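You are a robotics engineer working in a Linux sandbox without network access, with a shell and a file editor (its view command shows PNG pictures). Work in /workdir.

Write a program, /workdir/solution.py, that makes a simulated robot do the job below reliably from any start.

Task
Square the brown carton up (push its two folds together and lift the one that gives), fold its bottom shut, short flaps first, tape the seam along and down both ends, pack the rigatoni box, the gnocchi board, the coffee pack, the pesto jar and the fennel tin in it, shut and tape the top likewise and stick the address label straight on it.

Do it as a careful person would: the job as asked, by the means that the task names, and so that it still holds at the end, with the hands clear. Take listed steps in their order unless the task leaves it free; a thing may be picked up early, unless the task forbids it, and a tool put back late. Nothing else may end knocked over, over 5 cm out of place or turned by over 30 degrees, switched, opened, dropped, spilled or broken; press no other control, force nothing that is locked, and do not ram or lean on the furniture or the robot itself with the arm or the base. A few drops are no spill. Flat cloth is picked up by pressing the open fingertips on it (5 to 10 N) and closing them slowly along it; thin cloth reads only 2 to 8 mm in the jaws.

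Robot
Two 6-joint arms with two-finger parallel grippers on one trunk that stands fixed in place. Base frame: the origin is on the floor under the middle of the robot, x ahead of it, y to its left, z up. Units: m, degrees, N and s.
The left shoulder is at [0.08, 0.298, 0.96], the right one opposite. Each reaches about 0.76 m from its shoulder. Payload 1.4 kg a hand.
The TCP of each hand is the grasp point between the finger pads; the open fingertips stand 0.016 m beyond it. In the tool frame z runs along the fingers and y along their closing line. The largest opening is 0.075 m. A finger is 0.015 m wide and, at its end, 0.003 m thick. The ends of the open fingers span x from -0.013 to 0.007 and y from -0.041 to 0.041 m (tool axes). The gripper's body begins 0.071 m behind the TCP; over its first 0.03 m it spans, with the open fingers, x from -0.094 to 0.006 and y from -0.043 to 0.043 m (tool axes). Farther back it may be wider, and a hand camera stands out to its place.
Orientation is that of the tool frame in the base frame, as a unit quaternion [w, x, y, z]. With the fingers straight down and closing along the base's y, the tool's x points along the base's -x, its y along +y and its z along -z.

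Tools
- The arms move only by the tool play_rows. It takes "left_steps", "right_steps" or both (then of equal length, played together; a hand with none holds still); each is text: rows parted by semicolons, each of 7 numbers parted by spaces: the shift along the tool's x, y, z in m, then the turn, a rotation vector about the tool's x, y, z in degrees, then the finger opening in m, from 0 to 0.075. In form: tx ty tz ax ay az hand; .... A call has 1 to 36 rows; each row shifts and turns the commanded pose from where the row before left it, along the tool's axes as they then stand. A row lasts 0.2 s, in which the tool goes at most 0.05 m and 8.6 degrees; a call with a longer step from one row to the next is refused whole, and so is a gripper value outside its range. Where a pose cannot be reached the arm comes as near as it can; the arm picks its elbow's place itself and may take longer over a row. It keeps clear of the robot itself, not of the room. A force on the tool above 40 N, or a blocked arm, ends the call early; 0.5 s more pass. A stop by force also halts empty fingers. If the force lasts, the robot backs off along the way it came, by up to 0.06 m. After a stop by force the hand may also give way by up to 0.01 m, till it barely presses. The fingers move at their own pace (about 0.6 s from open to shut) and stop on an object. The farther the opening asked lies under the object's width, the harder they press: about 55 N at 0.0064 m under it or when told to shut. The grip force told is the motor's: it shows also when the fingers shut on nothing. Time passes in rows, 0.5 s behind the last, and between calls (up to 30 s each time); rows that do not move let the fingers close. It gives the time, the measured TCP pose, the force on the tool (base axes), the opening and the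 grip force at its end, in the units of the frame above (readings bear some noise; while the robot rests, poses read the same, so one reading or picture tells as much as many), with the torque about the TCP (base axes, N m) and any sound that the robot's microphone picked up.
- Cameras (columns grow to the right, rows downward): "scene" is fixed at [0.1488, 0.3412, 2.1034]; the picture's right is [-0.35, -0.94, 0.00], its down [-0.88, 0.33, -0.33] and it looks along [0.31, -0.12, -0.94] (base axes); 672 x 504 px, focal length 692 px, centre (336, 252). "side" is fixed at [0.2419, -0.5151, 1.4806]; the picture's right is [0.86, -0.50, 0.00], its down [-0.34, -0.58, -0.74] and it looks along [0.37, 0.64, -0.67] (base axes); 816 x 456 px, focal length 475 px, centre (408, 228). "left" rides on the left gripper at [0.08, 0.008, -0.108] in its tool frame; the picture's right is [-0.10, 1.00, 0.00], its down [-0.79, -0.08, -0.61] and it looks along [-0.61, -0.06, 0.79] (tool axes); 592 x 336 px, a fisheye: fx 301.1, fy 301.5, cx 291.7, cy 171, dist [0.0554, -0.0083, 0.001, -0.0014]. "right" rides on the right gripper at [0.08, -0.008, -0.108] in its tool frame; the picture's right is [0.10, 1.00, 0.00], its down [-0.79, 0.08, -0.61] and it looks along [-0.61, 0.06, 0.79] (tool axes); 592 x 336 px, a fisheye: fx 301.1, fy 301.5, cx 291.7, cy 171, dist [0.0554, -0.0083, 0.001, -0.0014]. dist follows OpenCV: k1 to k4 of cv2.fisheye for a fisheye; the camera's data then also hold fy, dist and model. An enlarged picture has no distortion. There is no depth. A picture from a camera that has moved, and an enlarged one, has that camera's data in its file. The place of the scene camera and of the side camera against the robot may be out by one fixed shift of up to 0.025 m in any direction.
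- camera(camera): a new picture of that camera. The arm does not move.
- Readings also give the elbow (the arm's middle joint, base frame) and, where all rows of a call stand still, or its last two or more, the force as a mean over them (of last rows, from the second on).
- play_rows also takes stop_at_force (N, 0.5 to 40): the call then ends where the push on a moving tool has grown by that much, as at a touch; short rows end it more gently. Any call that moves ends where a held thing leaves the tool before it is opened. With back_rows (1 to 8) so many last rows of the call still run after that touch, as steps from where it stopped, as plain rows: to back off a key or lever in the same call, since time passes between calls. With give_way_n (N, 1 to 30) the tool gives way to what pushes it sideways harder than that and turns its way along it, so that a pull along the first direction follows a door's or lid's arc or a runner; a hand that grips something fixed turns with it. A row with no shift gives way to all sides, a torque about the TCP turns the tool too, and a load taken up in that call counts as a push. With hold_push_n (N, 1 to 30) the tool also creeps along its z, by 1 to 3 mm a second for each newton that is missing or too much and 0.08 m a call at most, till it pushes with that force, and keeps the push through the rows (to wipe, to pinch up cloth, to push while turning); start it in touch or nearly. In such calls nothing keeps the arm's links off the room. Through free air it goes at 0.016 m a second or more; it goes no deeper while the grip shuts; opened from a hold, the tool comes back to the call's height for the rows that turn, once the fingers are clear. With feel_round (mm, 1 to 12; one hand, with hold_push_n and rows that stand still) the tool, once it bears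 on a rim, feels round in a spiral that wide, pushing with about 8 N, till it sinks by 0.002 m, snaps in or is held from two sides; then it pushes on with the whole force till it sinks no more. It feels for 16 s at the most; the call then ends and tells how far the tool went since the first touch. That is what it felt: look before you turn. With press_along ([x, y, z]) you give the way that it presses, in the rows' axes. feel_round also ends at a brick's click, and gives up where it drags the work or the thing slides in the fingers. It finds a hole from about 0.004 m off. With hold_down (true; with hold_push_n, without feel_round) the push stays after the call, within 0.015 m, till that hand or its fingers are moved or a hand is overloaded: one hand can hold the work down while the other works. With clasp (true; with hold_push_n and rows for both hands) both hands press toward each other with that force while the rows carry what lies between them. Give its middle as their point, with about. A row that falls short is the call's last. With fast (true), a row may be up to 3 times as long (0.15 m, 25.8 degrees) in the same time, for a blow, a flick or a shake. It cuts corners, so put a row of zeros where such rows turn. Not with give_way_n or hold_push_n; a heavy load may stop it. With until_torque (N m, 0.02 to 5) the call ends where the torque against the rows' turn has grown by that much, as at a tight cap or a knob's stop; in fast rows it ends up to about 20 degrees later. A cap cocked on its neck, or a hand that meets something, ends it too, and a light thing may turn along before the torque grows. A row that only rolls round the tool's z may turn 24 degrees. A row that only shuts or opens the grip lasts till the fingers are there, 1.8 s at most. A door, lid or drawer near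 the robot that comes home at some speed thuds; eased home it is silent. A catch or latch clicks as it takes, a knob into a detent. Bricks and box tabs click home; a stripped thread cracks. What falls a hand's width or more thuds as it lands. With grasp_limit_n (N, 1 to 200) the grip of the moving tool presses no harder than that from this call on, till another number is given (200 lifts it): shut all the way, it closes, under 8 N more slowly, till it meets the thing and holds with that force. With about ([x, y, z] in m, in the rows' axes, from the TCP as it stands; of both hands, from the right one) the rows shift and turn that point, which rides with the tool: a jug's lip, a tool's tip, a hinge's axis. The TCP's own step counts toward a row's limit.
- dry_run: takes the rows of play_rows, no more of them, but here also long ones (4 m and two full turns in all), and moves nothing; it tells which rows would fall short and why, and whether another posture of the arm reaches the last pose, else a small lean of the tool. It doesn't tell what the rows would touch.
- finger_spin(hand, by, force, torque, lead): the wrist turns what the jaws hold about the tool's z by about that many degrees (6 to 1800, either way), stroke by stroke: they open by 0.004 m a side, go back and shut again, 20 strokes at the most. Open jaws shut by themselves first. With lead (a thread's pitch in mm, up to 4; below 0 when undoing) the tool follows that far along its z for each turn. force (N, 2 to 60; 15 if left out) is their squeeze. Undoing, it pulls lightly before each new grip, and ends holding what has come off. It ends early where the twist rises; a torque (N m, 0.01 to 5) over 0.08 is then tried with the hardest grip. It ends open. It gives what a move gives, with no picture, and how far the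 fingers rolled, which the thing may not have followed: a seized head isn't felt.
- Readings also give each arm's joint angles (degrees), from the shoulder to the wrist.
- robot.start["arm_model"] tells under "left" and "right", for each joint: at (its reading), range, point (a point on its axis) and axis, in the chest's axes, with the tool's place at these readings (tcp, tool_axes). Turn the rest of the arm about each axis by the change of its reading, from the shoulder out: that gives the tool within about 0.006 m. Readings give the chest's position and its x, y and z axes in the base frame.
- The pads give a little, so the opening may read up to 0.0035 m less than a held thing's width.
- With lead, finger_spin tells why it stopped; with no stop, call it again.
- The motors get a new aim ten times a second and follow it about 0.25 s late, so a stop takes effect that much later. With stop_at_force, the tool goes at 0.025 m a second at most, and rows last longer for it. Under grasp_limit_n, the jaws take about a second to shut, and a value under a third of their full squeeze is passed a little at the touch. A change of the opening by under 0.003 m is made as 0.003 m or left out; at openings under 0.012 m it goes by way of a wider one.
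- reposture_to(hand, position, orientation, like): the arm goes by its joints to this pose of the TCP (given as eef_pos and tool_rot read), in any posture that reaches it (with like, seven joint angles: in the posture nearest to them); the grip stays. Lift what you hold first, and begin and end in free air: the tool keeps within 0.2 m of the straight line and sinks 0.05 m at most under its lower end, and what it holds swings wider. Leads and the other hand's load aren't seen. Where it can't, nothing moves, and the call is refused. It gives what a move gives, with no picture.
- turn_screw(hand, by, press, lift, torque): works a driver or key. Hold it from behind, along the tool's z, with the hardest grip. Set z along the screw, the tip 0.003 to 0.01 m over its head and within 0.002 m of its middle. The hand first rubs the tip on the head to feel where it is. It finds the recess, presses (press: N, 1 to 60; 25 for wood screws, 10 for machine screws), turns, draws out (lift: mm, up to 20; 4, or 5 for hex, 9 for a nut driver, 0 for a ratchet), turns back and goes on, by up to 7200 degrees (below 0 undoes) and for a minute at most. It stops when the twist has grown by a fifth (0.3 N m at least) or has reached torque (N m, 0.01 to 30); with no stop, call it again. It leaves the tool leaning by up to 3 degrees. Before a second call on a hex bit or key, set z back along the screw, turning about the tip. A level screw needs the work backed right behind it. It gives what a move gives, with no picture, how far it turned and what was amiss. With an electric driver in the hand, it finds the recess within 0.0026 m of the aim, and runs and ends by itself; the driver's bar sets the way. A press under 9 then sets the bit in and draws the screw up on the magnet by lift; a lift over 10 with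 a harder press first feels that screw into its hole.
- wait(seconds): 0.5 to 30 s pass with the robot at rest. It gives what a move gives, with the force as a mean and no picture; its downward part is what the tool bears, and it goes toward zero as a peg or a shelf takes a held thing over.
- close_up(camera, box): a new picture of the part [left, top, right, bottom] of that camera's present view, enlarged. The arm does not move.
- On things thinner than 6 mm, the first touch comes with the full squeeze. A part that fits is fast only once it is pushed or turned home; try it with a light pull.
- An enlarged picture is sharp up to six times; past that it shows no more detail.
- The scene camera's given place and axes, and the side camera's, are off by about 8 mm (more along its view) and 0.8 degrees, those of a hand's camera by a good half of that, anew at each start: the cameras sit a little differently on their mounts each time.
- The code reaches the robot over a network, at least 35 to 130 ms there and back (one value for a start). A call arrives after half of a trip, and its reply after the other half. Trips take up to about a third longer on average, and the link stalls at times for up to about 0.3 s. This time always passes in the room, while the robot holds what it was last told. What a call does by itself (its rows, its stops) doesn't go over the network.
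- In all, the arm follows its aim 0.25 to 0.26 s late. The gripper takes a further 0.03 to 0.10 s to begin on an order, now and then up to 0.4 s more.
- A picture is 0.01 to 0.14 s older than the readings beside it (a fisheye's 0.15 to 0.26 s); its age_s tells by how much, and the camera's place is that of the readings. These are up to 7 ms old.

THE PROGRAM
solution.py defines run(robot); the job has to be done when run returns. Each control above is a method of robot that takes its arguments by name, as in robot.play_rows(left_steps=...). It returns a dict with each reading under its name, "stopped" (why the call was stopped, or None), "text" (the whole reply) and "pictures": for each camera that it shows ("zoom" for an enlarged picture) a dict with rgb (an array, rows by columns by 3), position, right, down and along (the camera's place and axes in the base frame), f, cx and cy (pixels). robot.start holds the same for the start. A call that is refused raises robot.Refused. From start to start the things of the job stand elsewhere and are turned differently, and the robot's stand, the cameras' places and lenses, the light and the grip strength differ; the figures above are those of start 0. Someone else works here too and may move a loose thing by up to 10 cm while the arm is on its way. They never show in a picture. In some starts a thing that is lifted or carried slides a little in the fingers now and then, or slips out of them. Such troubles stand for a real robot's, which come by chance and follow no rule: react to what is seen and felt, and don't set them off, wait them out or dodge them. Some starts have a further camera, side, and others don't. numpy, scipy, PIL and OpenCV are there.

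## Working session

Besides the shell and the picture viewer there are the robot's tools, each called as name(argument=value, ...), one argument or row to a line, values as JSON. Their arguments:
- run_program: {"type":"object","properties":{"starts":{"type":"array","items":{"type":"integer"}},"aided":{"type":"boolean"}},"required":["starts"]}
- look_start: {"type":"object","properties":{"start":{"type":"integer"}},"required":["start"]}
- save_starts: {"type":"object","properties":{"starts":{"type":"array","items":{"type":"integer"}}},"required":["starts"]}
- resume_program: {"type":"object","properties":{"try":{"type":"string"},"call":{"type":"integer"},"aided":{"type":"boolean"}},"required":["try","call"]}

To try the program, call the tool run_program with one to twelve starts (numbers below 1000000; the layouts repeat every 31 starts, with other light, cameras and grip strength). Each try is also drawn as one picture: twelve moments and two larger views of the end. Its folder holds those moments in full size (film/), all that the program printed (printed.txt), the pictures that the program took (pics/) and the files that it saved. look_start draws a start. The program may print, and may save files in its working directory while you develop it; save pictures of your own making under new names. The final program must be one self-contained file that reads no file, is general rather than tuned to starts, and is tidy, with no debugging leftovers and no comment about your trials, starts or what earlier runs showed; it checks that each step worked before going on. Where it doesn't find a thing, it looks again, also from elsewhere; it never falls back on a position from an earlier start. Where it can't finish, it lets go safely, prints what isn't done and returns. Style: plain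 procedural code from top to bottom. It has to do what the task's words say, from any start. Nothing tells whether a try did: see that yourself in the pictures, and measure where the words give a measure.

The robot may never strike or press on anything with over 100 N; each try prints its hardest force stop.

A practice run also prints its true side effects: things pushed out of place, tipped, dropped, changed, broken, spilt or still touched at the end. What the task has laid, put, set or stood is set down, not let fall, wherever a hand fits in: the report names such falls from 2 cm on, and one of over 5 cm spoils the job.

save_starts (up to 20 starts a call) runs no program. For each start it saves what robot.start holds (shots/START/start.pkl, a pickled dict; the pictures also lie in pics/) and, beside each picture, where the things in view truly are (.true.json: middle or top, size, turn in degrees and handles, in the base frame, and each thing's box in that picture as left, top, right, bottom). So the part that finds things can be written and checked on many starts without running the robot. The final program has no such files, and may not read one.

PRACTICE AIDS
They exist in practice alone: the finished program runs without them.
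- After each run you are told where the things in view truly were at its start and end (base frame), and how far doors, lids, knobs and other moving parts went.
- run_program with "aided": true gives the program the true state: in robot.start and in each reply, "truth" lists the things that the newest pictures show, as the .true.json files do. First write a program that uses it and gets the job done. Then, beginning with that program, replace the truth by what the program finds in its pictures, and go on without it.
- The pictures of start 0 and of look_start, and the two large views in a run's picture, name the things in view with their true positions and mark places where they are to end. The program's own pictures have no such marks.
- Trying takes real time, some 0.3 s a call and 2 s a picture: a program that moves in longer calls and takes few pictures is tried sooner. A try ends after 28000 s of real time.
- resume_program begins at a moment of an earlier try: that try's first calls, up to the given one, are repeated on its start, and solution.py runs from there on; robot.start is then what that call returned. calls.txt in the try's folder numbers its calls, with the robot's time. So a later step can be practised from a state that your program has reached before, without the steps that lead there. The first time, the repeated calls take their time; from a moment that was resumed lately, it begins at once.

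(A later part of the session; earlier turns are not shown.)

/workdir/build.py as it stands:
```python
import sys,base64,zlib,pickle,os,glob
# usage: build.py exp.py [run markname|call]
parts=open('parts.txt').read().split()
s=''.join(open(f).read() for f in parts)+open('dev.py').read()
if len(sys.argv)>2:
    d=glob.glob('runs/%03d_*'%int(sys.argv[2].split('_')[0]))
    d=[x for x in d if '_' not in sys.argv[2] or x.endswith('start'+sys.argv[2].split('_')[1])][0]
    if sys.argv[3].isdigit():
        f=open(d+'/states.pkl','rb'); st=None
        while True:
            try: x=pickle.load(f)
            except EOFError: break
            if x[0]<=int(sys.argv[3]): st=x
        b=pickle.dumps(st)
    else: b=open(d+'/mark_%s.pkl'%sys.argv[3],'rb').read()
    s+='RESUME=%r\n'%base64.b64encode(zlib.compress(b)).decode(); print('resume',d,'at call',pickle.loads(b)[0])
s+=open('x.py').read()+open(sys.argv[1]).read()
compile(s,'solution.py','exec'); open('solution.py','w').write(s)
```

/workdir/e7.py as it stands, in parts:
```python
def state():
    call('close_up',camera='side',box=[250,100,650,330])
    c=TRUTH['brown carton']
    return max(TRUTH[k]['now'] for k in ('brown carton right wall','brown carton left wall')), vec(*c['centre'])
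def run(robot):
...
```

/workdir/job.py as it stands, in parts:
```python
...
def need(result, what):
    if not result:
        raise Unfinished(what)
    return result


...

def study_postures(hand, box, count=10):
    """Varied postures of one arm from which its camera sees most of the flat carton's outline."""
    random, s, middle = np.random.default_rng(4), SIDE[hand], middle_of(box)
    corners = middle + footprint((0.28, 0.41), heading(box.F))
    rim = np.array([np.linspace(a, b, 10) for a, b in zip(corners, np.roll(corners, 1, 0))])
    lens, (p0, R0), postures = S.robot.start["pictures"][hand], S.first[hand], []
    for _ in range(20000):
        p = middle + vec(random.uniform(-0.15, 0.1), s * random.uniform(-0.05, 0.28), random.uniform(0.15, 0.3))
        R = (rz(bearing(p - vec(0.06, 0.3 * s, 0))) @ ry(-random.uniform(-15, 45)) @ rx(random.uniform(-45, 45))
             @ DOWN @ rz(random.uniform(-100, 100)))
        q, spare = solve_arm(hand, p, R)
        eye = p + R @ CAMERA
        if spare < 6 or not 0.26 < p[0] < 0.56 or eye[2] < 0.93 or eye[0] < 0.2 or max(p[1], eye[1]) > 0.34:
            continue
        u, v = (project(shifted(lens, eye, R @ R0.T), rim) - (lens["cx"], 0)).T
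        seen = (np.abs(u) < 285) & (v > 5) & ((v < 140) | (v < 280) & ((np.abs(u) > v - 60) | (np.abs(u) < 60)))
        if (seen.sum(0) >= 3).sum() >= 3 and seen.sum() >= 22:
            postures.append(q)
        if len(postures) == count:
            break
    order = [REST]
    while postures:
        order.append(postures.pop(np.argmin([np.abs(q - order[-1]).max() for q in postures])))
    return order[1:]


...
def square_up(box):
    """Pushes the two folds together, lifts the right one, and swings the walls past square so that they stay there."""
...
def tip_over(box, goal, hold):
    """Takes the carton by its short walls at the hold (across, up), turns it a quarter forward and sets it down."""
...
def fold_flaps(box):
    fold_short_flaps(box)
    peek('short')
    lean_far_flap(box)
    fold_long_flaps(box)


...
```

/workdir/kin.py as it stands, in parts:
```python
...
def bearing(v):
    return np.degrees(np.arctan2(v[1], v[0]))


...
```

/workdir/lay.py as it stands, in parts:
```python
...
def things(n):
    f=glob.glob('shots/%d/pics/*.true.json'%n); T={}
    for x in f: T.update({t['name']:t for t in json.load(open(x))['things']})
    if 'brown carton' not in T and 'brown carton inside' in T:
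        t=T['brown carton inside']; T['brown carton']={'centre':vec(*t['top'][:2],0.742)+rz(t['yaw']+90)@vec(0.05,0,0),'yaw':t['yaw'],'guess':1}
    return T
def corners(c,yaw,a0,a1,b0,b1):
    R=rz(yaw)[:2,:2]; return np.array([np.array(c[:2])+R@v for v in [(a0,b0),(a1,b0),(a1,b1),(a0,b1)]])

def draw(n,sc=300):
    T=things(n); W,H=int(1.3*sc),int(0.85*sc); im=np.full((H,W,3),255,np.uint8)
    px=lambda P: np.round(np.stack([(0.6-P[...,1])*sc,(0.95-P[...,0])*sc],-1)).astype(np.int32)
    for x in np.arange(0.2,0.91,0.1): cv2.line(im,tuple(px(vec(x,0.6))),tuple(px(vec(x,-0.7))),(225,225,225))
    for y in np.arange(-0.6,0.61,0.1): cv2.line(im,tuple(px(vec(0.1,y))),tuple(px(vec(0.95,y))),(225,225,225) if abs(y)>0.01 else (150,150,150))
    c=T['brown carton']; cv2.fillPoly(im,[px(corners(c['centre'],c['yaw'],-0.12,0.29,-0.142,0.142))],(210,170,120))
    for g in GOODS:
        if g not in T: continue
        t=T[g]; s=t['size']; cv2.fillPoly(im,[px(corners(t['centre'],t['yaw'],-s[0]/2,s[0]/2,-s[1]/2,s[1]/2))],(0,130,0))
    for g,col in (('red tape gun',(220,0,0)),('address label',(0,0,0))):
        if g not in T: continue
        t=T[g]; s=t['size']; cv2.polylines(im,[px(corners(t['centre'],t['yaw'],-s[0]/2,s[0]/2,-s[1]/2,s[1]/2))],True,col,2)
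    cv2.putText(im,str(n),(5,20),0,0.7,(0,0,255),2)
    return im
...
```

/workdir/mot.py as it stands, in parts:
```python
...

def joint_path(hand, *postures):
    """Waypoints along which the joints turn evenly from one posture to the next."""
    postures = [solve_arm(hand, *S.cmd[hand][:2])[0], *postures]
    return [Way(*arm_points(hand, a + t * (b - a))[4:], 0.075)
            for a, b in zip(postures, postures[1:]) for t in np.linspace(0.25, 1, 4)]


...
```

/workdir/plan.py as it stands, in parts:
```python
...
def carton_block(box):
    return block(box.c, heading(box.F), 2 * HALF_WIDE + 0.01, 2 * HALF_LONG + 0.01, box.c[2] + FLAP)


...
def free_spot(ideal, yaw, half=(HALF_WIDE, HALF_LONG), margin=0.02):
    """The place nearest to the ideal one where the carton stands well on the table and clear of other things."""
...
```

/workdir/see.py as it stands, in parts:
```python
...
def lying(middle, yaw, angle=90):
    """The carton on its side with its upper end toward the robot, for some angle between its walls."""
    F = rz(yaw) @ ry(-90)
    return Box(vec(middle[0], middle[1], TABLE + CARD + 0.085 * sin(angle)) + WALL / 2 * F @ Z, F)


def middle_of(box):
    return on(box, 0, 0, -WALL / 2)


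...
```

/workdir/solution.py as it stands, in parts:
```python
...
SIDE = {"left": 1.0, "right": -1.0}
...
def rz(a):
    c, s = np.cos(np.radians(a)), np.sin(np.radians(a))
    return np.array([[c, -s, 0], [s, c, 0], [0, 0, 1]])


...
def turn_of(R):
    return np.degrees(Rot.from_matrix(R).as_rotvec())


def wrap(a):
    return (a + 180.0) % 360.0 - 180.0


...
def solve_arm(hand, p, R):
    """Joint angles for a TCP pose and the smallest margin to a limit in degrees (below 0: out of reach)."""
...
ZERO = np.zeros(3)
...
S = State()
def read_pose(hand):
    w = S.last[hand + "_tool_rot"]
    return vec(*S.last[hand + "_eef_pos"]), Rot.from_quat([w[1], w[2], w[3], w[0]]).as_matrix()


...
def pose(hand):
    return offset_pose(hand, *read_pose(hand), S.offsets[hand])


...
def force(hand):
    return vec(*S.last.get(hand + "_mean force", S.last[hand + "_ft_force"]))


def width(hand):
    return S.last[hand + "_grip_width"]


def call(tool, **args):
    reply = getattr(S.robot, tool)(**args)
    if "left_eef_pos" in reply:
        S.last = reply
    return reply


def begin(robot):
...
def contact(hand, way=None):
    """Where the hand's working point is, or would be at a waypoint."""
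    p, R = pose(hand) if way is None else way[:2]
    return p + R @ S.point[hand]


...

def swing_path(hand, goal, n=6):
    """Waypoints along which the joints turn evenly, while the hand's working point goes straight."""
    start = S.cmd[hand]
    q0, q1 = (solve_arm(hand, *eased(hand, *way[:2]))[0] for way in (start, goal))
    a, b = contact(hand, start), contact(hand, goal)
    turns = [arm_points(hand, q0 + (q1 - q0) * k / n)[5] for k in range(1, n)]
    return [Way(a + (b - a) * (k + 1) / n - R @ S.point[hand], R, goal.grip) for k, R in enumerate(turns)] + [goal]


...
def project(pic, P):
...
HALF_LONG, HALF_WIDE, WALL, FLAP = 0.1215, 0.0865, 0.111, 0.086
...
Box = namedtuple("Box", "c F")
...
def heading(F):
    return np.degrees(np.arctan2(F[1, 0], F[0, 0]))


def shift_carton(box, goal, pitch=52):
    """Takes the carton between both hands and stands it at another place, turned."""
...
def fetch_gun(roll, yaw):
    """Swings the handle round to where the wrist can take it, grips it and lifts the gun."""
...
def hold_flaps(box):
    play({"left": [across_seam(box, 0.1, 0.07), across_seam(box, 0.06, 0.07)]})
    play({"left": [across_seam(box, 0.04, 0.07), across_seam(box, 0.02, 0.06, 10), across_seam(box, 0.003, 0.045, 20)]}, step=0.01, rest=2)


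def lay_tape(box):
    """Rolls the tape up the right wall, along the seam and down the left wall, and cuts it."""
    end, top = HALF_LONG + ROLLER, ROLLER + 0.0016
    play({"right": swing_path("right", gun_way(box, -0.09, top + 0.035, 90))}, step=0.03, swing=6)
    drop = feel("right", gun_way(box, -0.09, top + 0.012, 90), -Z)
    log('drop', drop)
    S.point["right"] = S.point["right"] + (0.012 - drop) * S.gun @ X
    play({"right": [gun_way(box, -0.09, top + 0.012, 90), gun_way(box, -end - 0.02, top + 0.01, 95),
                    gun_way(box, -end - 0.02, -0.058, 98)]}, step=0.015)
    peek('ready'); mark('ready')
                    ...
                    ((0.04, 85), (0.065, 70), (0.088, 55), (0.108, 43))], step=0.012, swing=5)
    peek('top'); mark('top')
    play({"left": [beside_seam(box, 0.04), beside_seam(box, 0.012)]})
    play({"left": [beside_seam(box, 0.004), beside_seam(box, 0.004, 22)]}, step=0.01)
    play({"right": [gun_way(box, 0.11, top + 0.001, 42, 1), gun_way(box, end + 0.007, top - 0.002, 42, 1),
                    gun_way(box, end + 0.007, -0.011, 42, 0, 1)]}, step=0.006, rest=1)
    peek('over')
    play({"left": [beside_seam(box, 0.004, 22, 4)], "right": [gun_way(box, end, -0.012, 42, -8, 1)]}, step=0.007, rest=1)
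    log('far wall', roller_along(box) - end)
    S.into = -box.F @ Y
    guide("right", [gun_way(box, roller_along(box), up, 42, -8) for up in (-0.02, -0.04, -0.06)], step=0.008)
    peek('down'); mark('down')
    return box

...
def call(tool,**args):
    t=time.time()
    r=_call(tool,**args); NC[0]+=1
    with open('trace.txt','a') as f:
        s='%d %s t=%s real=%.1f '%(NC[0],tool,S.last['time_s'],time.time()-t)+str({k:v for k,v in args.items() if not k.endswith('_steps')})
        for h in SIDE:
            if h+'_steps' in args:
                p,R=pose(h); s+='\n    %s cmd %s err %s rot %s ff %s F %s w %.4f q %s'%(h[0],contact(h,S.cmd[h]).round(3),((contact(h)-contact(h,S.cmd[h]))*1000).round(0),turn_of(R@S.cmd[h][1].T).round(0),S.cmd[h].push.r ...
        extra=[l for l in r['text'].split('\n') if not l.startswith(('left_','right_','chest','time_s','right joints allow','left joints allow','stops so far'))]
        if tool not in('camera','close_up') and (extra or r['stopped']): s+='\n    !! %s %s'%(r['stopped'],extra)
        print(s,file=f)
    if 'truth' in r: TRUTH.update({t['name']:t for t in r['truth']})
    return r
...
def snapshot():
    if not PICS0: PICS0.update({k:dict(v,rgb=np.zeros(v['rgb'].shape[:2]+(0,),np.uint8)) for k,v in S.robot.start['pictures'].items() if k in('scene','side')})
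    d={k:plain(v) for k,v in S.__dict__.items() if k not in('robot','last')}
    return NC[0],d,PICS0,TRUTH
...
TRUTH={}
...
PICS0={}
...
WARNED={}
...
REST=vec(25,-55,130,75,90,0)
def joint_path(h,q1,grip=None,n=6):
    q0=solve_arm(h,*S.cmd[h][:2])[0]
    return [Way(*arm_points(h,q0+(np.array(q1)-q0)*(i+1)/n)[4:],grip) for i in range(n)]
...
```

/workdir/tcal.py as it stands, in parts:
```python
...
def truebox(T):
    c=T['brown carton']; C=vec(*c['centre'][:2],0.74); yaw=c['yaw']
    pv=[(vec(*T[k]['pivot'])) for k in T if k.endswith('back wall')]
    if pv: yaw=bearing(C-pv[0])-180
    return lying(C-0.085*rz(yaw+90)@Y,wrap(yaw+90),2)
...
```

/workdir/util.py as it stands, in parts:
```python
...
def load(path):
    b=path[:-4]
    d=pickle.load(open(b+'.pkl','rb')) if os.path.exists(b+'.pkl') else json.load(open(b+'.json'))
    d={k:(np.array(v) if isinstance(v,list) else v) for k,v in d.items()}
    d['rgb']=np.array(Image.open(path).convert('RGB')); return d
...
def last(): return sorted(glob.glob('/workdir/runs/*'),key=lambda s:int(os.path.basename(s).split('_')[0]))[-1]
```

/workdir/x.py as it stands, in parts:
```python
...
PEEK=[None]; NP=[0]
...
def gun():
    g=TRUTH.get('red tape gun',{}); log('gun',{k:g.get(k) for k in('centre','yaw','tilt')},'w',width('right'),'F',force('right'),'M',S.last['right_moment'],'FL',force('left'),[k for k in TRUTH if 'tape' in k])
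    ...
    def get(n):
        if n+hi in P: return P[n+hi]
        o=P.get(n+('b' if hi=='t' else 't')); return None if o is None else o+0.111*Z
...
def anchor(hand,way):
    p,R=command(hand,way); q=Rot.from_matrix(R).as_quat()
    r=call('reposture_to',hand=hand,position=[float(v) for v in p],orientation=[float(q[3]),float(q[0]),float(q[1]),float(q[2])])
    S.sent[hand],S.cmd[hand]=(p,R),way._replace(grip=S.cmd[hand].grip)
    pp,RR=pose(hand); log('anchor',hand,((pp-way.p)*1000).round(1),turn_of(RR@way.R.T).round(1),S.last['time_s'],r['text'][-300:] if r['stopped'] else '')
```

```bash
cd /workdir && grep -h 'head pan' runs/048_start*/trace.txt | sed 's/.*head pan/head pan/' | sort | uniq -c; python3 - <<'E'
import pickle,glob
for n in range(31):
    s=pickle.load(open(f'shots/{n}/start.pkl','rb')); p=s['pictures']['scene']
    k=[x for x in s if 'head' in x]
    if k or p['position'][2]<1.7: print(n,k,[s[x] for x in k],p['position'],p['f'],list(s['pictures']))
print([n for n in range(31) if 'side' not in pickle.load(open(f'shots/{n}/start.pkl','rb'))['pictures']])
print(s.keys())
E
cat > dev.py <<'E'

import time, pickle, base64, zlib, traceback
from PIL import Image
np.set_printoptions(precision=3, suppress=True, linewidth=200)
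NC=[0]; TRUTH={}; WARNED={}; PEEK=[()]; NP=[0]; PICS0={}
def log(*a):
    with open('log.txt','a') as f: print(*a,file=f)
def print(*a,file=None,_p=print):
    if file is None: log('PRINT',NC[0],*a); _p(*a)
    else: _p(*a,file=file)
_call=call
def call(tool,**args):
    t=time.time()
    r=_call(tool,**args); NC[0]+=1
    with open('trace.txt','a') as f:
        s='%d %s t=%s real=%.1f '%(NC[0],tool,S.last['time_s'],time.time()-t)+str({k:v for k,v in args.items() if not k.endswith('_steps')})
        for h in SIDE:
            if h+'_steps' in args:
                p,R=pose(h); s+='\n    %s cmd %s err %s rot %s ff %s F %s w %.4f q %s'%(h[0],contact(h,S.cmd[h]).round(3),((contact(h)-contact(h,S.cmd[h]))*1000).round(0),turn_of(R@S.cmd[h][1].T).round(0),S.cmd[h].push.round(0),force(h).round(0),width(h),S.last[h+'_joint angles'])
        extra=[l for l in r['text'].split('\n') if not l.startswith(('left_','right_','chest','time_s','right joints allow','left joints allow','stops so far','head pan'))]
        if tool not in('camera','close_up') and (extra or r['stopped']):
            s+='\n    !! %s %s'%(r['stopped'],extra)
            if r['stopped'] or any(not e.startswith('heard: rip') for e in extra): log('!!',NC[0],r['stopped'] or '',' | '.join(extra)[:210])
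        print(s,file=f)
    if 'truth' in r: TRUTH.update({t['name']:dict(t,call=NC[0]) for t in r['truth']})
    return r
def plain(v):
    if isinstance(v,tuple) and hasattr(v,'_fields'): return ('NT',type(v).__name__,tuple(v))
    if isinstance(v,dict): return {k:(np.zeros(x.shape[:2]+(0,),np.uint8) if k in('rgb','red') else plain(x)) for k,x in v.items()}
    return v
def unplain(v):
    if isinstance(v,tuple) and len(v)==3 and isinstance(v[0],str) and v[0]=='NT': return globals()[v[1]](*v[2])
    if isinstance(v,dict): return {k:unplain(x) for k,x in v.items()}
    return v
def snapshot():
    if not PICS0: PICS0.update(plain(S.robot.start['pictures']))
    return NC[0],{k:plain(v) for k,v in S.__dict__.items() if k not in('robot','last')},PICS0,TRUTH
_play=play
def play(*a,**k):
    try: _play(*a,**k)
    except Stopped:
        peek('STOP',1); raise
    with open('states.pkl','ab') as f: pickle.dump(snapshot(),f)
def save(pic,name):
    Image.fromarray(np.ascontiguousarray(pic['rgb'])).save(name+'.png')
    pickle.dump({k:v for k,v in pic.items() if k!='rgb'},open(name+'.pkl','wb'))
def shot(name,cam,P=None,half=0.2):
    snapshot(); cam=cam if cam in PICS0 else 'scene'; full=PICS0[cam]
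    if P is None or cam in SIDE: p=call('camera',camera=cam)['pictures'][cam]
    else:
        H,W=full['rgb'].shape[:2]; u,v=np.clip(project(full,P),20,(W-20,H-20)); r=half*full['f']/np.linalg.norm(P-full['position'])
        p=call('close_up',camera=cam,box=[int(max(0,u-r)),int(max(0,v-r*H/W)),int(min(W,u+r)),int(min(H,v+r*H/W))])['pictures']['zoom']
    save(p,name); return p
def mark(name):
    pickle.dump(snapshot(),open('mark_%s.pkl'%name,'wb')); log('MARK',name,'call',NC[0],'t',S.last['time_s'])
def restore(robot):
    n,d,p,t=pickle.loads(zlib.decompress(base64.b64decode(RESUME)))
    NC[0]=n; S.__dict__.update(unplain(d)); PICS0.update(p); TRUTH.update(t); S.robot=robot
    S.last=robot.start
    if 'left_eef_pos' not in S.last: call('wait',seconds=0.5)
def angles():
    return ' '.join('%s=%.0f'%(''.join(w[0] for w in n.split()[2:]),t['now']) for n,t in sorted(TRUTH.items()) if 'now' in t and t['call']>NC[0]-4 and (abs(t['now'])>1.5) and not n.endswith(('left wall','back wall')))
_eased=eased
def eased(hand,p,R,spare=3.0):
    p1,R1=_eased(hand,p,R,spare); d=np.linalg.norm(turn_of(R1@R.T)); e=np.linalg.norm(p1+R1@S.point[hand]-p-R@S.point[hand])*1000
    if d+e>8 and d+e>WARNED.get((hand,NC[0]),(0,))[0]: WARNED[hand,NC[0]]=(d+e,'%s %s %s %.0fdeg %.0fmm'%([f.name for f in traceback.extract_stack() if f.name not in('play','command','eased','travel','swing_path','guide','<genexpr>','<dictcomp>')][-1],p.round(2),solve_arm(hand,p,R)[0].round(0),d,e))
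    return p1,R1
def peek(n,always=0,c=None,half=0.36):
    NP[0]+=1
    if always or PEEK[0] is None or n in PEEK[0]:
        shot('p%03d_%s'%(NC[0],n),'side',getattr(S,'focus',vec(0.42,-0.07,0.86)) if c is None else c,half); log('  peek',NC[0],n,angles())
def gauge(p):
    G,a,b=S.gauge; return b+G@(vec(*p)-a)
_study_carton=study_carton
def study_carton():
    snapshot(); TRUTH.update({t['name']:dict(t,call=0) for t in S.robot.start.get('truth',[])})
    box=_study_carton(); S.gauge=(np.eye(3),ZERO,ZERO)
    if 'brown carton' in TRUTH:
        c=TRUTH['brown carton']; F=rz(c['yaw']+90); S.gauge=(rz(heading(box.F))@F.T,vec(*c['centre'][:2],0)-0.085*F@Y,middle_of(box)*vec(1,1,0))
    log('cal',(S.gauge[2]-S.gauge[1])*1000,'%.1f'%bearing(S.gauge[0]@X),[S.errors[h][:6].round(1) for h in SIDE]); return box
_carton_pictures=carton_pictures; KEPT=[None]
def carton_pictures(box):
    KEPT[0]=_carton_pictures(box); return KEPT[0]
def packed(pic): return dict({k:v for k,v in pic.items() if k not in('raw','red')},rgb=cv2.imencode('.png',np.clip(np.where(pic['rgb']>0,np.maximum(pic['rgb'],2),0),0,255).astype(np.uint8))[1])
_locate=locate
def locate(box,*a,**k):
    r=_locate(box,*a,**k); s=''; t=TRUTH.get('brown carton'); tm=None
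    pickle.dump(([packed(p) for p in KEPT[0]],tuple(box),a,k,dict(TRUTH),S.gauge,NC[0]),open('loc_%03d.pkl'%NC[0],'wb'))
    if r:
        m=middle_of(r[0]); S.focus=m
        s='%s h %.0f off %s %s sup %.2f'%(m[:2],heading(r[0].F),((r[0].c-box.c)[:2]*1000).round(0),r[1][:5].round(0),r[2])
        new={k:t for k,t in TRUTH.items() if t['call']>NC[0]-4}
        for p,q in (('brown carton','brown carton back wall'),('brown carton left wall','brown carton right wall')):
            if p in new and q in new: tm=gauge((vec(*new[p]['centre'])+new[q]['centre'])/2)
        if tm is not None: s+=' err %s'%((m-tm)*1000).round(0)
        if 'brown carton' in new: s+=' %.0f'%(wrap(2*(heading(r[0].F)-t['yaw']-90-bearing(S.gauge[0]@X)))/2)
    log('LOC',NC[0],s or None,'|',angles()); return r
def report():
    for k,v in WARNED.items(): log('EASED',*k,v[1])
    WARNED.clear()
def run(robot):
    try: main(robot)
    except Exception: log(traceback.format_exc()[-700:])
    report(); log('END',NC[0],S.last['time_s'])
E
: > x.py
cat > f1.py <<'E'
def standing(spot,yaw,z): return Box(vec(spot[0],spot[1],z),rz(yaw))
def main(robot):
    begin(robot); PEEK[0]=('push','over','hang','lean','near','half','down')
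    flat=study_carton(); survey(flat); log('survey',S.edge,len(S.goods),S.label,S.gun); mark('survey')
    square_up(flat)
    m=middle_of(flat); h=heading(flat.F)
    box=need(locate(lying(m+0.06*rz(h)@Y,h)),'sq')[0]; mark('square')
    goal=standing(free_spot((0.42,-0.04),0),0,ON_FLAPS)
    tip_over(box,Box(goal.c,goal.F),(0,-WALL/2+0.03))
    box=need(locate(goal),'stand')[0]; mark('stand')
    fold_flaps(box)
    box=need(locate(box,(45,45,60,60)),'fold')[0]; mark('fold')
    goal=standing(free_spot((0.42,-0.12),48),48,ON_FLAPS)
    shift_carton(box,goal,7)
    box=need(locate(goal,(45,45,60,60)),'turn')[0]; mark('turn')
    S.around=[carton_block(box)]; S.gun=find_gun(True); log('gun',S.gun,TRUTH.get('red tape gun') and gauge(TRUTH['red tape gun']['centre'])+rz(10)@vec(0.037,0.0074,0))
    fetch_gun(); mark('gun')
    hold_flaps(box); lay_tape(box)
E
cat > dry.py <<'E'
# kinematic dry run: dry.py exp.py [layouts]
import sys,os,pickle,json,glob,subprocess
import numpy as np
subprocess.run(['python3','build.py',sys.argv[1]]); src=open('solution.py').read()
def things(n):
    T={}
    for x in glob.glob('/workdir/shots/%d/pics/*.true.json'%n): T.update({t['name']:t for t in json.load(open(x))['things']})
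    return T
exec(open('lay.py').read().split('def corners')[0].split('\n',1)[1].replace("'shots/","'/workdir/shots/"))
os.makedirs('/tmp/dry',exist_ok=True); os.chdir('/tmp/dry')
def vec(*a): return np.array(a,float)
for n in ([int(a) for a in sys.argv[2:]] or range(31)):
    G={}; exec(src,G); rz=G['rz']; Rot=G['Rot']; S=G['S']; T=things(n)
    for f in glob.glob('*'): os.remove(f)
    class Fake:
        def __init__(s):
            s.start=pickle.load(open('/workdir/shots/%d/start.pkl'%n,'rb')); s.r={k:v for k,v in s.start.items() if k not in('pictures','truth')}; s.r.update(text='',stopped=None)
        def play_rows(s,**a):
            for h in G['SIDE']:
                if h+'_steps' in a:
                    p,R=S.sent[h]; q=Rot.from_matrix(R).as_quat(); rows=a[h+'_steps'].split(';')
                    s.r[h+'_eef_pos']=list(p); s.r[h+'_tool_rot']=[q[3],*q[:3]]; s.r[h+'_grip_width']=float(rows[-1].split()[-1]) or 0.022
            s.r['time_s']=round(s.r['time_s']+0.2*len(rows)+0.6,1); return dict(s.r)
        def wait(s,seconds): s.r['time_s']+=seconds; return dict(s.r)
    c=T['brown carton']; yaw=c['yaw']+90
    flat=G['lying'](vec(*c['centre'])-0.085*rz(yaw)@G['Y'],yaw,2)
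    lab=T['address label']; edge={0:.32,3:.315,5:.165,7:.21,9:.22,10:.27,14:.365,19:.18,24:.16,28:.215}.get(n,max(0.16,min(c['centre'][0]-0.17,lab['centre'][0]-0.42)))
    def study():
        G['play']({h:G['joint_path'](h,G['REST']) for h in G['SIDE']}); S.gauge=(np.eye(3),0,0)
        k=[len(G['study_postures'](h,flat)) for h in G['SIDE']] if os.environ.get('POST') else [10]
        if min(k)<10: G['log']('postures',k)
        return flat
    def survey(b):
        S.edge=edge; S.goods={g:G['Find'](vec(*T[g]['centre'][:2],0.74+T[g]['size'][2]),T[g]['yaw'],2) for g in G['GOODS']}
        S.label=G['Find'](vec(*lab['centre']),lab['yaw']+90,2); S.gun=G['Find'](vec(edge+0.25,min(-0.36,max(-0.51,c['centre'][1]-0.41)),0.792),10,2)
        S.left_bound = max([0.44] + [at.p[1] + 0.03 for at in S.goods.values()]); S.far_bound = max([0.68, S.edge + 0.46] + [at.p[0] + 0.05 for at in S.goods.values()])
    def locate(box,upper=(0,0,0,0),lower=0,angle=90): G['watch'](box); G['log']('at',G['middle_of'](box)[:2].round(2),round(G['heading'](box.F))); return box,vec(angle,*upper,0,0,0,0),1
    def find_gun(close): G['look_at']('right',S.gun.p+vec(-0.08,-0.03,0),0.27,(-80,100),S.around); return S.gun
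    G.update(study_carton=study,survey=survey,locate=locate,find_gun=find_gun,snap=lambda *a,**k:None,peek=lambda *a,**k:None,mark=lambda *a:None,feel=lambda *a,**k:0.012,effort=lambda h:S.cmd[h].push,snapshot=lambda:0)
    if os.path.exists('/workdir/dry2.py'): exec(open('/workdir/dry2.py').read())
    G['run'](Fake())
    L=open('log.txt').read().split('\n'); W={}
    for l in L:
        if l.startswith('EASED'):
            w=l.split(); k=w[1][0]+':'+w[3]; v=(int(w[-2][:-3]),int(w[-1][:-2])); W[k]=tuple(np.maximum(W.get(k,(0,0)),v))
    if len(sys.argv)>2: print('\n'.join(L))
    else: print(n,' '.join(l[3:].replace('  ',' ') for l in L if l.startswith('at ')),'|',' '.join('%s %d/%d'%(k,*v) for k,v in W.items()),*[l for l in L if not l.startswith(('EASED','at ','survey','gun','END','drop','edge','far wall'))])
E
export OMP_NUM_THREADS=1 OPENBLAS_NUM_THREADS=1; time POST=1 python3 dry.py f1.py 2>&1 | cut -c1-330
```

```text
     35 head pan, tilt: [7.7, 60.5]']
19 ['head pan, tilt'] [[7.7, 60.5]] [0.0368 0.0112 1.4581] 300.1 ['scene', 'right', 'left', 'side']
[]
dict_keys(['stopped', 'text', 'time_s', 'left_eef_pos', 'left_tool_rot', 'left_ft_force', 'left_moment', 'left_grip_width', 'left_gripper_force', 'left_joint angles', 'left_elbow', 'right_eef_pos', 'right_tool_rot', 'right_ft_force', 'right_moment', 'right_grip_width', 'right_gripper_force', 'right_joint angles', 'right_elbow', 'chest position', 'chest axes', 'pictures', 'arm_model'])
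0 [0.51 0.03] 0 [ 0.42 -0.04] 0 [ 0.42 -0.04] 0 [ 0.42 -0.12] 48 | r:square_up 26/0 l:square_up 17/0 l:watch 17/0 r:watch 23/0 r:unclasp 23/0 r:lay_tape 11/0 l:lay_tape 15/0 !! 1   !! 2   !! 3   !! 4   !! 5   !! 6   !! 7   !! 8   !! 9   !! 10   !! 11   !! 12   !! 13   !! 14   !! 15   !! 16   !! 17   !! 18   !! 19   !! 20   !! 21
1 [ 0.51 -0.15] 2 [ 0.43 -0.12] 0 [ 0.43 -0.12] 0 [ 0.42 -0.12] 48 | r:lean_far_flap 31/0 r:fold_long_flaps 23/0 r:unclasp 23/0 r:watch 23/0 r:lay_tape 12/0 l:lay_tape 15/0 !! 1   !! 2   !! 3   !! 4   !! 5   !! 6   !! 7   !! 8   !! 9   !! 10   !! 11   !! 12   !! 13   !! 14   !! 15   !! 16   !! 17   !! 18   !! 19   !! 20   !! 21 
2 [ 0.46 -0.07] 13 [ 0.42 -0.04] 0 [ 0.42 -0.04] 0 [ 0.42 -0.12] 48 | r:unclasp 23/0 r:watch 23/0 r:lay_tape 10/0 l:lay_tape 15/0 !! 1   !! 2   !! 3   !! 4   !! 5   !! 6   !! 7   !! 8   !! 9   !! 10   !! 11   !! 12   !! 13   !! 14   !! 15   !! 16   !! 17   !! 18   !! 19   !! 20   !! 21   !! 22   !! 23   !! 24   !! 25   !! 26   !
3 [ 0.49 -0.04] -10 [ 0.42 -0.04] 0 [ 0.42 -0.04] 0 [ 0.42 -0.12] 48 | r:square_up 23/0 l:square_up 16/0 l:watch 16/0 r:unclasp 23/0 r:watch 23/0 r:lay_tape 11/0 l:lay_tape 15/0 !! 1   !! 2   !! 3   !! 4   !! 5   !! 6   !! 7   !! 8   !! 9   !! 10   !! 11   !! 12   !! 13   !! 14   !! 15   !! 16   !! 17   !! 18   !! 19   !! 20   !
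4 [0.38 0.04] -4 [ 0.42 -0.04] 0 [ 0.42 -0.04] 0 [ 0.42 -0.12] 48 | r:square_up 28/0 r:unclasp 23/0 r:watch 23/0 l:lay_tape 15/0 !! 1   !! 2   !! 3   !! 4   !! 5   !! 6   !! 7   !! 8   !! 9   !! 10   !! 11   !! 12   !! 13   !! 14   !! 15   !! 16   !! 17   !! 18   !! 19   !! 20   !! 21   !! 22   !! 23   !! 24   !! 25   !! 26   !!
5 [ 0.41 -0.06] 9 [ 0.42 -0.04] 0 [ 0.42 -0.04] 0 [ 0.42 -0.12] 48 | r:unclasp 23/0 r:watch 23/0 l:lay_tape 15/0 !! 1   !! 2   !! 3   !! 4   !! 5   !! 6   !! 7   !! 8   !! 9   !! 10   !! 11   !! 12   !! 13   !! 14   !! 15   !! 16   !! 17   !! 18   !! 19   !! 20   !! 21   !! 22   !! 23   !! 24   !! 25   !! 26   !! 27   !! 28   !!
6 [ 0.46 -0.13] -24 [ 0.41 -0.09] 0 [ 0.41 -0.09] 0 [ 0.42 -0.12] 48 | l:square_up 26/0 r:square_up 15/0 l:watch 26/0 r:clasp 14/0 r:lean_far_flap 24/0 r:fold_long_flaps 16/0 r:unclasp 23/0 r:watch 23/0 r:lay_tape 12/0 l:lay_tape 15/0 !! 1   !! 2   !! 3   !! 4   !! 5   !! 6   !! 7   !! 8   !! 9   !! 10   !! 11   !! 12   !! 13   
7 [ 0.42 -0.15] -11 [ 0.42 -0.04] 0 [ 0.42 -0.04] 0 [ 0.42 -0.12] 48 | r:unclasp 23/0 r:watch 23/0 l:lay_tape 15/0 !! 1   !! 2   !! 3   !! 4   !! 5   !! 6   !! 7   !! 8   !! 9   !! 10   !! 11   !! 12   !! 13   !! 14   !! 15   !! 16   !! 17   !! 18   !! 19   !! 20   !! 21   !! 22   !! 23   !! 24   !! 25   !! 26   !! 27   !! 28   
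8 [ 0.41 -0.12] 0 [ 0.42 -0.06] 0 [ 0.42 -0.06] 0 [ 0.42 -0.12] 48 | r:lean_far_flap 10/0 r:unclasp 23/0 r:watch 23/0 l:lay_tape 15/0 !! 1   !! 2   !! 3   !! 4   !! 5   !! 6   !! 7   !! 8   !! 9   !! 10   !! 11   !! 12   !! 13   !! 14   !! 15   !! 16   !! 17   !! 18   !! 19   !! 20   !! 21   !! 22   !! 23   !! 24   !! 25   !! 26
9 [ 0.41 -0.07] 0 [ 0.42 -0.04] 0 [ 0.42 -0.04] 0 [ 0.42 -0.12] 48 | r:unclasp 23/0 r:watch 23/0 l:lay_tape 15/0 !! 1   !! 2   !! 3   !! 4   !! 5   !! 6   !! 7   !! 8   !! 9   !! 10   !! 11   !! 12   !! 13   !! 14   !! 15   !! 16   !! 17   !! 18   !! 19   !! 20   !! 21   !! 22   !! 23   !! 24   !! 25   !! 26   !! 27   !! 28   !!
10 [0.49 0.03] 0 [ 0.42 -0.04] 0 [ 0.42 -0.04] 0 [ 0.42 -0.12] 48 | r:square_up 24/0 r:unclasp 23/0 r:watch 23/0 l:lay_tape 15/0 !! 1   !! 2   !! 3   !! 4   !! 5   !! 6   !! 7   !! 8   !! 9   !! 10   !! 11   !! 12   !! 13   !! 14   !! 15   !! 16   !! 17   !! 18   !! 19   !! 20   !! 21   !! 22   !! 23   !! 24   !! 25   !! 26   !!
11 [0.46 0.03] 0 [ 0.42 -0.04] 0 [ 0.42 -0.04] 0 [ 0.42 -0.12] 48 | r:square_up 22/0 r:unclasp 23/0 r:watch 23/0 l:lay_tape 15/0 !! 1   !! 2   !! 3   !! 4   !! 5   !! 6   !! 7   !! 8   !! 9   !! 10   !! 11   !! 12   !! 13   !! 14   !! 15   !! 16   !! 17   !! 18   !! 19   !! 20   !! 21   !! 22   !! 23   !! 24   !! 25   !! 26   !!
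12 [ 0.43 -0.12] 6 [ 0.42 -0.04] 0 [ 0.42 -0.04] 0 [ 0.42 -0.12] 48 | r:unclasp 23/0 r:watch 23/0 r:lay_tape 9/0 l:lay_tape 15/0 !! 1   !! 2   !! 3   !! 4   !! 5   !! 6   !! 7   !! 8   !! 9   !! 10   !! 11   !! 12   !! 13   !! 14   !! 15   !! 16   !! 17   !! 18   !! 19   !! 20   !! 21   !! 22   !! 23   !! 24   !! 25   !! 26   !!
13 [ 0.48 -0.05] 11 [ 0.42 -0.04] 0 [ 0.42 -0.04] 0 [ 0.42 -0.12] 48 | r:square_up 11/0 r:unclasp 23/0 r:watch 23/0 r:lay_tape 11/0 l:lay_tape 15/0 !! 1   !! 2   !! 3   !! 4   !! 5   !! 6   !! 7   !! 8   !! 9   !! 10   !! 11   !! 12   !! 13   !! 14   !! 15   !! 16   !! 17   !! 18   !! 19   !! 20   !! 21   !! 22   !! 23   !! 24  
14 [0.48 0.02] 6 [ 0.46 -0.04] 0 [ 0.46 -0.04] 0 [ 0.46 -0.12] 48 | r:square_up 17/0 r:unclasp 21/0 r:watch 21/0 r:fetch_gun 14/0 r:lay_tape 15/0 l:lay_tape 14/0 !! 1   !! 2   !! 3   !! 4   !! 5   !! 6   !! 7   !! 8   !! 9   !! 10   !! 11   !! 12   !! 13   !! 14   !! 15   !! 16   !! 17   !! 18   !! 19   !! 20   !! 21   !! 22   !
15 [ 0.46 -0.1 ] -9 [ 0.42 -0.04] 0 [ 0.42 -0.04] 0 [ 0.42 -0.12] 48 | r:square_up 15/0 r:unclasp 23/0 r:watch 23/0 r:lay_tape 10/0 l:lay_tape 15/0 !! 1   !! 2   !! 3   !! 4   !! 5   !! 6   !! 7   !! 8   !! 9   !! 10   !! 11   !! 12   !! 13   !! 14   !! 15   !! 16   !! 17   !! 18   !! 19   !! 20   !! 21   !! 22   !! 23   !! 24  
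16 [ 0.23 -0.24] -43 [0.42 0.09] 0 [0.42 0.09] 0 [ 0.35 -0.27] 48 | l:square_up 15/0 l:watch 19/0 r:watch 47/0 r:clasp 56/0 r:tip_over 76/0 l:lean_far_flap 20/0 l:fold_long_flaps 17/0 l:shift_carton 9/0 r:shift_carton 16/0 r:unclasp 47/0 l:unclasp 19/0 r:look_at 23/0 r:lay_tape 16/0 !! 1   !! 2   !! 3   !! 4   !! 5   !! 6   !! 7
17 [ 0.46 -0.12] 0 [ 0.42 -0.04] 0 [ 0.42 -0.04] 0 [ 0.42 -0.12] 48 | r:unclasp 23/0 r:watch 23/0 r:lay_tape 9/0 l:lay_tape 15/0 !! 1   !! 2   !! 3   !! 4   !! 5   !! 6   !! 7   !! 8   !! 9   !! 10   !! 11   !! 12   !! 13   !! 14   !! 15   !! 16   !! 17   !! 18   !! 19   !! 20   !! 21   !! 22   !! 23   !! 24   !! 25   !! 26   !!
18 [ 0.36 -0.07] 0 [ 0.42 -0.06] 0 [ 0.42 -0.06] 0 [ 0.42 -0.12] 48 | r:clasp 30/0 r:tip_over 23/0 r:unclasp 23/0 r:watch 23/0 l:lay_tape 15/0 !! 1   !! 2   !! 3   !! 4   !! 5   !! 6   !! 7   !! 8   !! 9   !! 10   !! 11   !! 12   !! 13   !! 14   !! 15   !! 16   !! 17   !! 18   !! 19   !! 20   !! 21   !! 22   !! 23   !! 24   !! 2
19 [ 0.39 -0.13] 2 [ 0.42 -0.04] 0 [ 0.42 -0.04] 0 [ 0.42 -0.12] 48 | r:unclasp 23/0 r:watch 23/0 l:lay_tape 15/0 !! 1   !! 2   !! 3   !! 4   !! 5   !! 6   !! 7   !! 8   !! 9   !! 10   !! 11   !! 12   !! 13   !! 14   !! 15   !! 16   !! 17   !! 18   !! 19   !! 20   !! 21   !! 22   !! 23   !! 24   !! 25   !! 26   !! 27   !! 28   !
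20 [ 0.4 -0.09] 3 [ 0.42 -0.04] 0 [ 0.42 -0.04] 0 [ 0.42 -0.12] 48 | r:unclasp 23/0 r:watch 23/0 l:lay_tape 15/0 !! 1   !! 2   !! 3   !! 4   !! 5   !! 6   !! 7   !! 8   !! 9   !! 10   !! 11   !! 12   !! 13   !! 14   !! 15   !! 16   !! 17   !! 18   !! 19   !! 20   !! 21   !! 22   !! 23   !! 24   !! 25   !! 26   !! 27   !! 28   !!
21 [ 0.44 -0.07] 3 [ 0.42 -0.04] 0 [ 0.42 -0.04] 0 [ 0.42 -0.12] 48 | r:unclasp 23/0 r:watch 23/0 r:lay_tape 9/0 l:lay_tape 15/0 !! 1   !! 2   !! 3   !! 4   !! 5   !! 6   !! 7   !! 8   !! 9   !! 10   !! 11   !! 12   !! 13   !! 14   !! 15   !! 16   !! 17   !! 18   !! 19   !! 20   !! 21   !! 22   !! 23   !! 24   !! 25   !! 26   !!
22 [0.42 0.04] 20 [ 0.42 -0.04] 0 [ 0.42 -0.04] 0 [ 0.42 -0.12] 48 | r:square_up 14/0 l:clasp 33/0 r:unclasp 23/0 r:watch 23/0 l:lay_tape 15/0 !! 1   !! 2   !! 3   !! 4   !! 5   !! 6   !! 7   !! 8   !! 9   !! 10   !! 11   !! 12   !! 13   !! 14   !! 15   !! 16   !! 17   !! 18   !! 19   !! 20   !! 21   !! 22   !! 23   !! 24   !! 2
23 [ 0.4 -0.07] 17 [ 0.42 -0.04] 0 [ 0.42 -0.04] 0 [ 0.42 -0.12] 48 | r:unclasp 23/0 r:watch 23/0 l:lay_tape 15/0 !! 1   !! 2   !! 3   !! 4   !! 5   !! 6   !! 7   !! 8   !! 9   !! 10   !! 11   !! 12   !! 13   !! 14   !! 15   !! 16   !! 17   !! 18   !! 19   !! 20   !! 21   !! 22   !! 23   !! 24   !! 25   !! 26   !! 27   !! 28   !
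24 [ 0.33 -0.05] -5 [ 0.42 -0.04] 0 [ 0.42 -0.04] 0 [ 0.41 -0.11] 48 | r:clasp 81/0 l:clasp 13/0 r:tip_over 86/0 r:unclasp 23/0 r:watch 23/0 l:lay_tape 17/0 !! 1   !! 2   !! 3   !! 4   !! 5   !! 6   !! 7   !! 8   !! 9   !! 10   !! 11   !! 12   !! 13   !! 14   !! 15   !! 16   !! 17   !! 18   !! 19   !! 20   !! 21   !! 22   !! 23 
25 [ 0.48 -0.03] 14 [ 0.42 -0.04] 0 [ 0.42 -0.04] 0 [ 0.42 -0.12] 48 | r:square_up 11/0 r:unclasp 23/0 r:watch 23/0 r:lay_tape 10/0 l:lay_tape 15/0 !! 1   !! 2   !! 3   !! 4   !! 5   !! 6   !! 7   !! 8   !! 9   !! 10   !! 11   !! 12   !! 13   !! 14   !! 15   !! 16   !! 17   !! 18   !! 19   !! 20   !! 21   !! 22   !! 23   !! 24  
26 [ 0.36 -0.16] 16 [ 0.37 -0.04] 0 [ 0.37 -0.04] 0 [ 0.42 -0.12] 48 | r:lean_far_flap 8/0 r:unclasp 23/0 r:watch 23/0 l:lay_tape 15/0 !! 1   !! 2   !! 3   !! 4   !! 5   !! 6   !! 7   !! 8   !! 9   !! 10   !! 11   !! 12   !! 13   !! 14   !! 15   !! 16   !! 17   !! 18   !! 19   !! 20   !! 21   !! 22   !! 23   !! 24   !! 25   !! 2
27 [0.45 0.01] 6 [ 0.42 -0.04] 0 [ 0.42 -0.04] 0 [ 0.42 -0.12] 48 | r:square_up 19/0 r:unclasp 23/0 r:watch 23/0 r:lay_tape 9/0 l:lay_tape 15/0 !! 1   !! 2   !! 3   !! 4   !! 5   !! 6   !! 7   !! 8   !! 9   !! 10   !! 11   !! 12   !! 13   !! 14   !! 15   !! 16   !! 17   !! 18   !! 19   !! 20   !! 21   !! 22   !! 23   !! 24   !! 
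28 [0.39 0.01] 28 [ 0.42 -0.04] 0 [ 0.42 -0.04] 0 [ 0.42 -0.12] 48 | r:unclasp 23/0 r:watch 23/0 l:lay_tape 15/0 !! 1   !! 2   !! 3   !! 4   !! 5   !! 6   !! 7   !! 8   !! 9   !! 10   !! 11   !! 12   !! 13   !! 14   !! 15   !! 16   !! 17   !! 18   !! 19   !! 20   !! 21   !! 22   !! 23   !! 24   !! 25   !! 26   !! 27   !! 28   !!
29 [ 0.4 -0.11] -1 [ 0.42 -0.04] 0 [ 0.42 -0.04] 0 [ 0.42 -0.12] 48 | r:unclasp 23/0 r:watch 23/0 l:lay_tape 15/0 !! 1   !! 2   !! 3   !! 4   !! 5   !! 6   !! 7   !! 8   !! 9   !! 10   !! 11   !! 12   !! 13   !! 14   !! 15   !! 16   !! 17   !! 18   !! 19   !! 20   !! 21   !! 22   !! 23   !! 24   !! 25   !! 26   !! 27   !! 28   !
30 [ 0.5 -0. ] -36 [ 0.42 -0.04] 0 [ 0.42 -0.04] 0 [ 0.4 -0.11] 48 | l:square_up 51/0 r:square_up 36/0 l:watch 51/0 r:unclasp 23/0 r:watch 23/0 l:lay_tape 18/0 !! 1   !! 2   !! 3   !! 4   !! 5   !! 6   !! 7   !! 8   !! 9   !! 10   !! 11   !! 12   !! 13   !! 14   !! 15   !! 16   !! 17   !! 18   !! 19   !! 20   !! 21   !! 22   !! 
real	0m47.899s
user	0m47.635s
sys	0m0.236s
```

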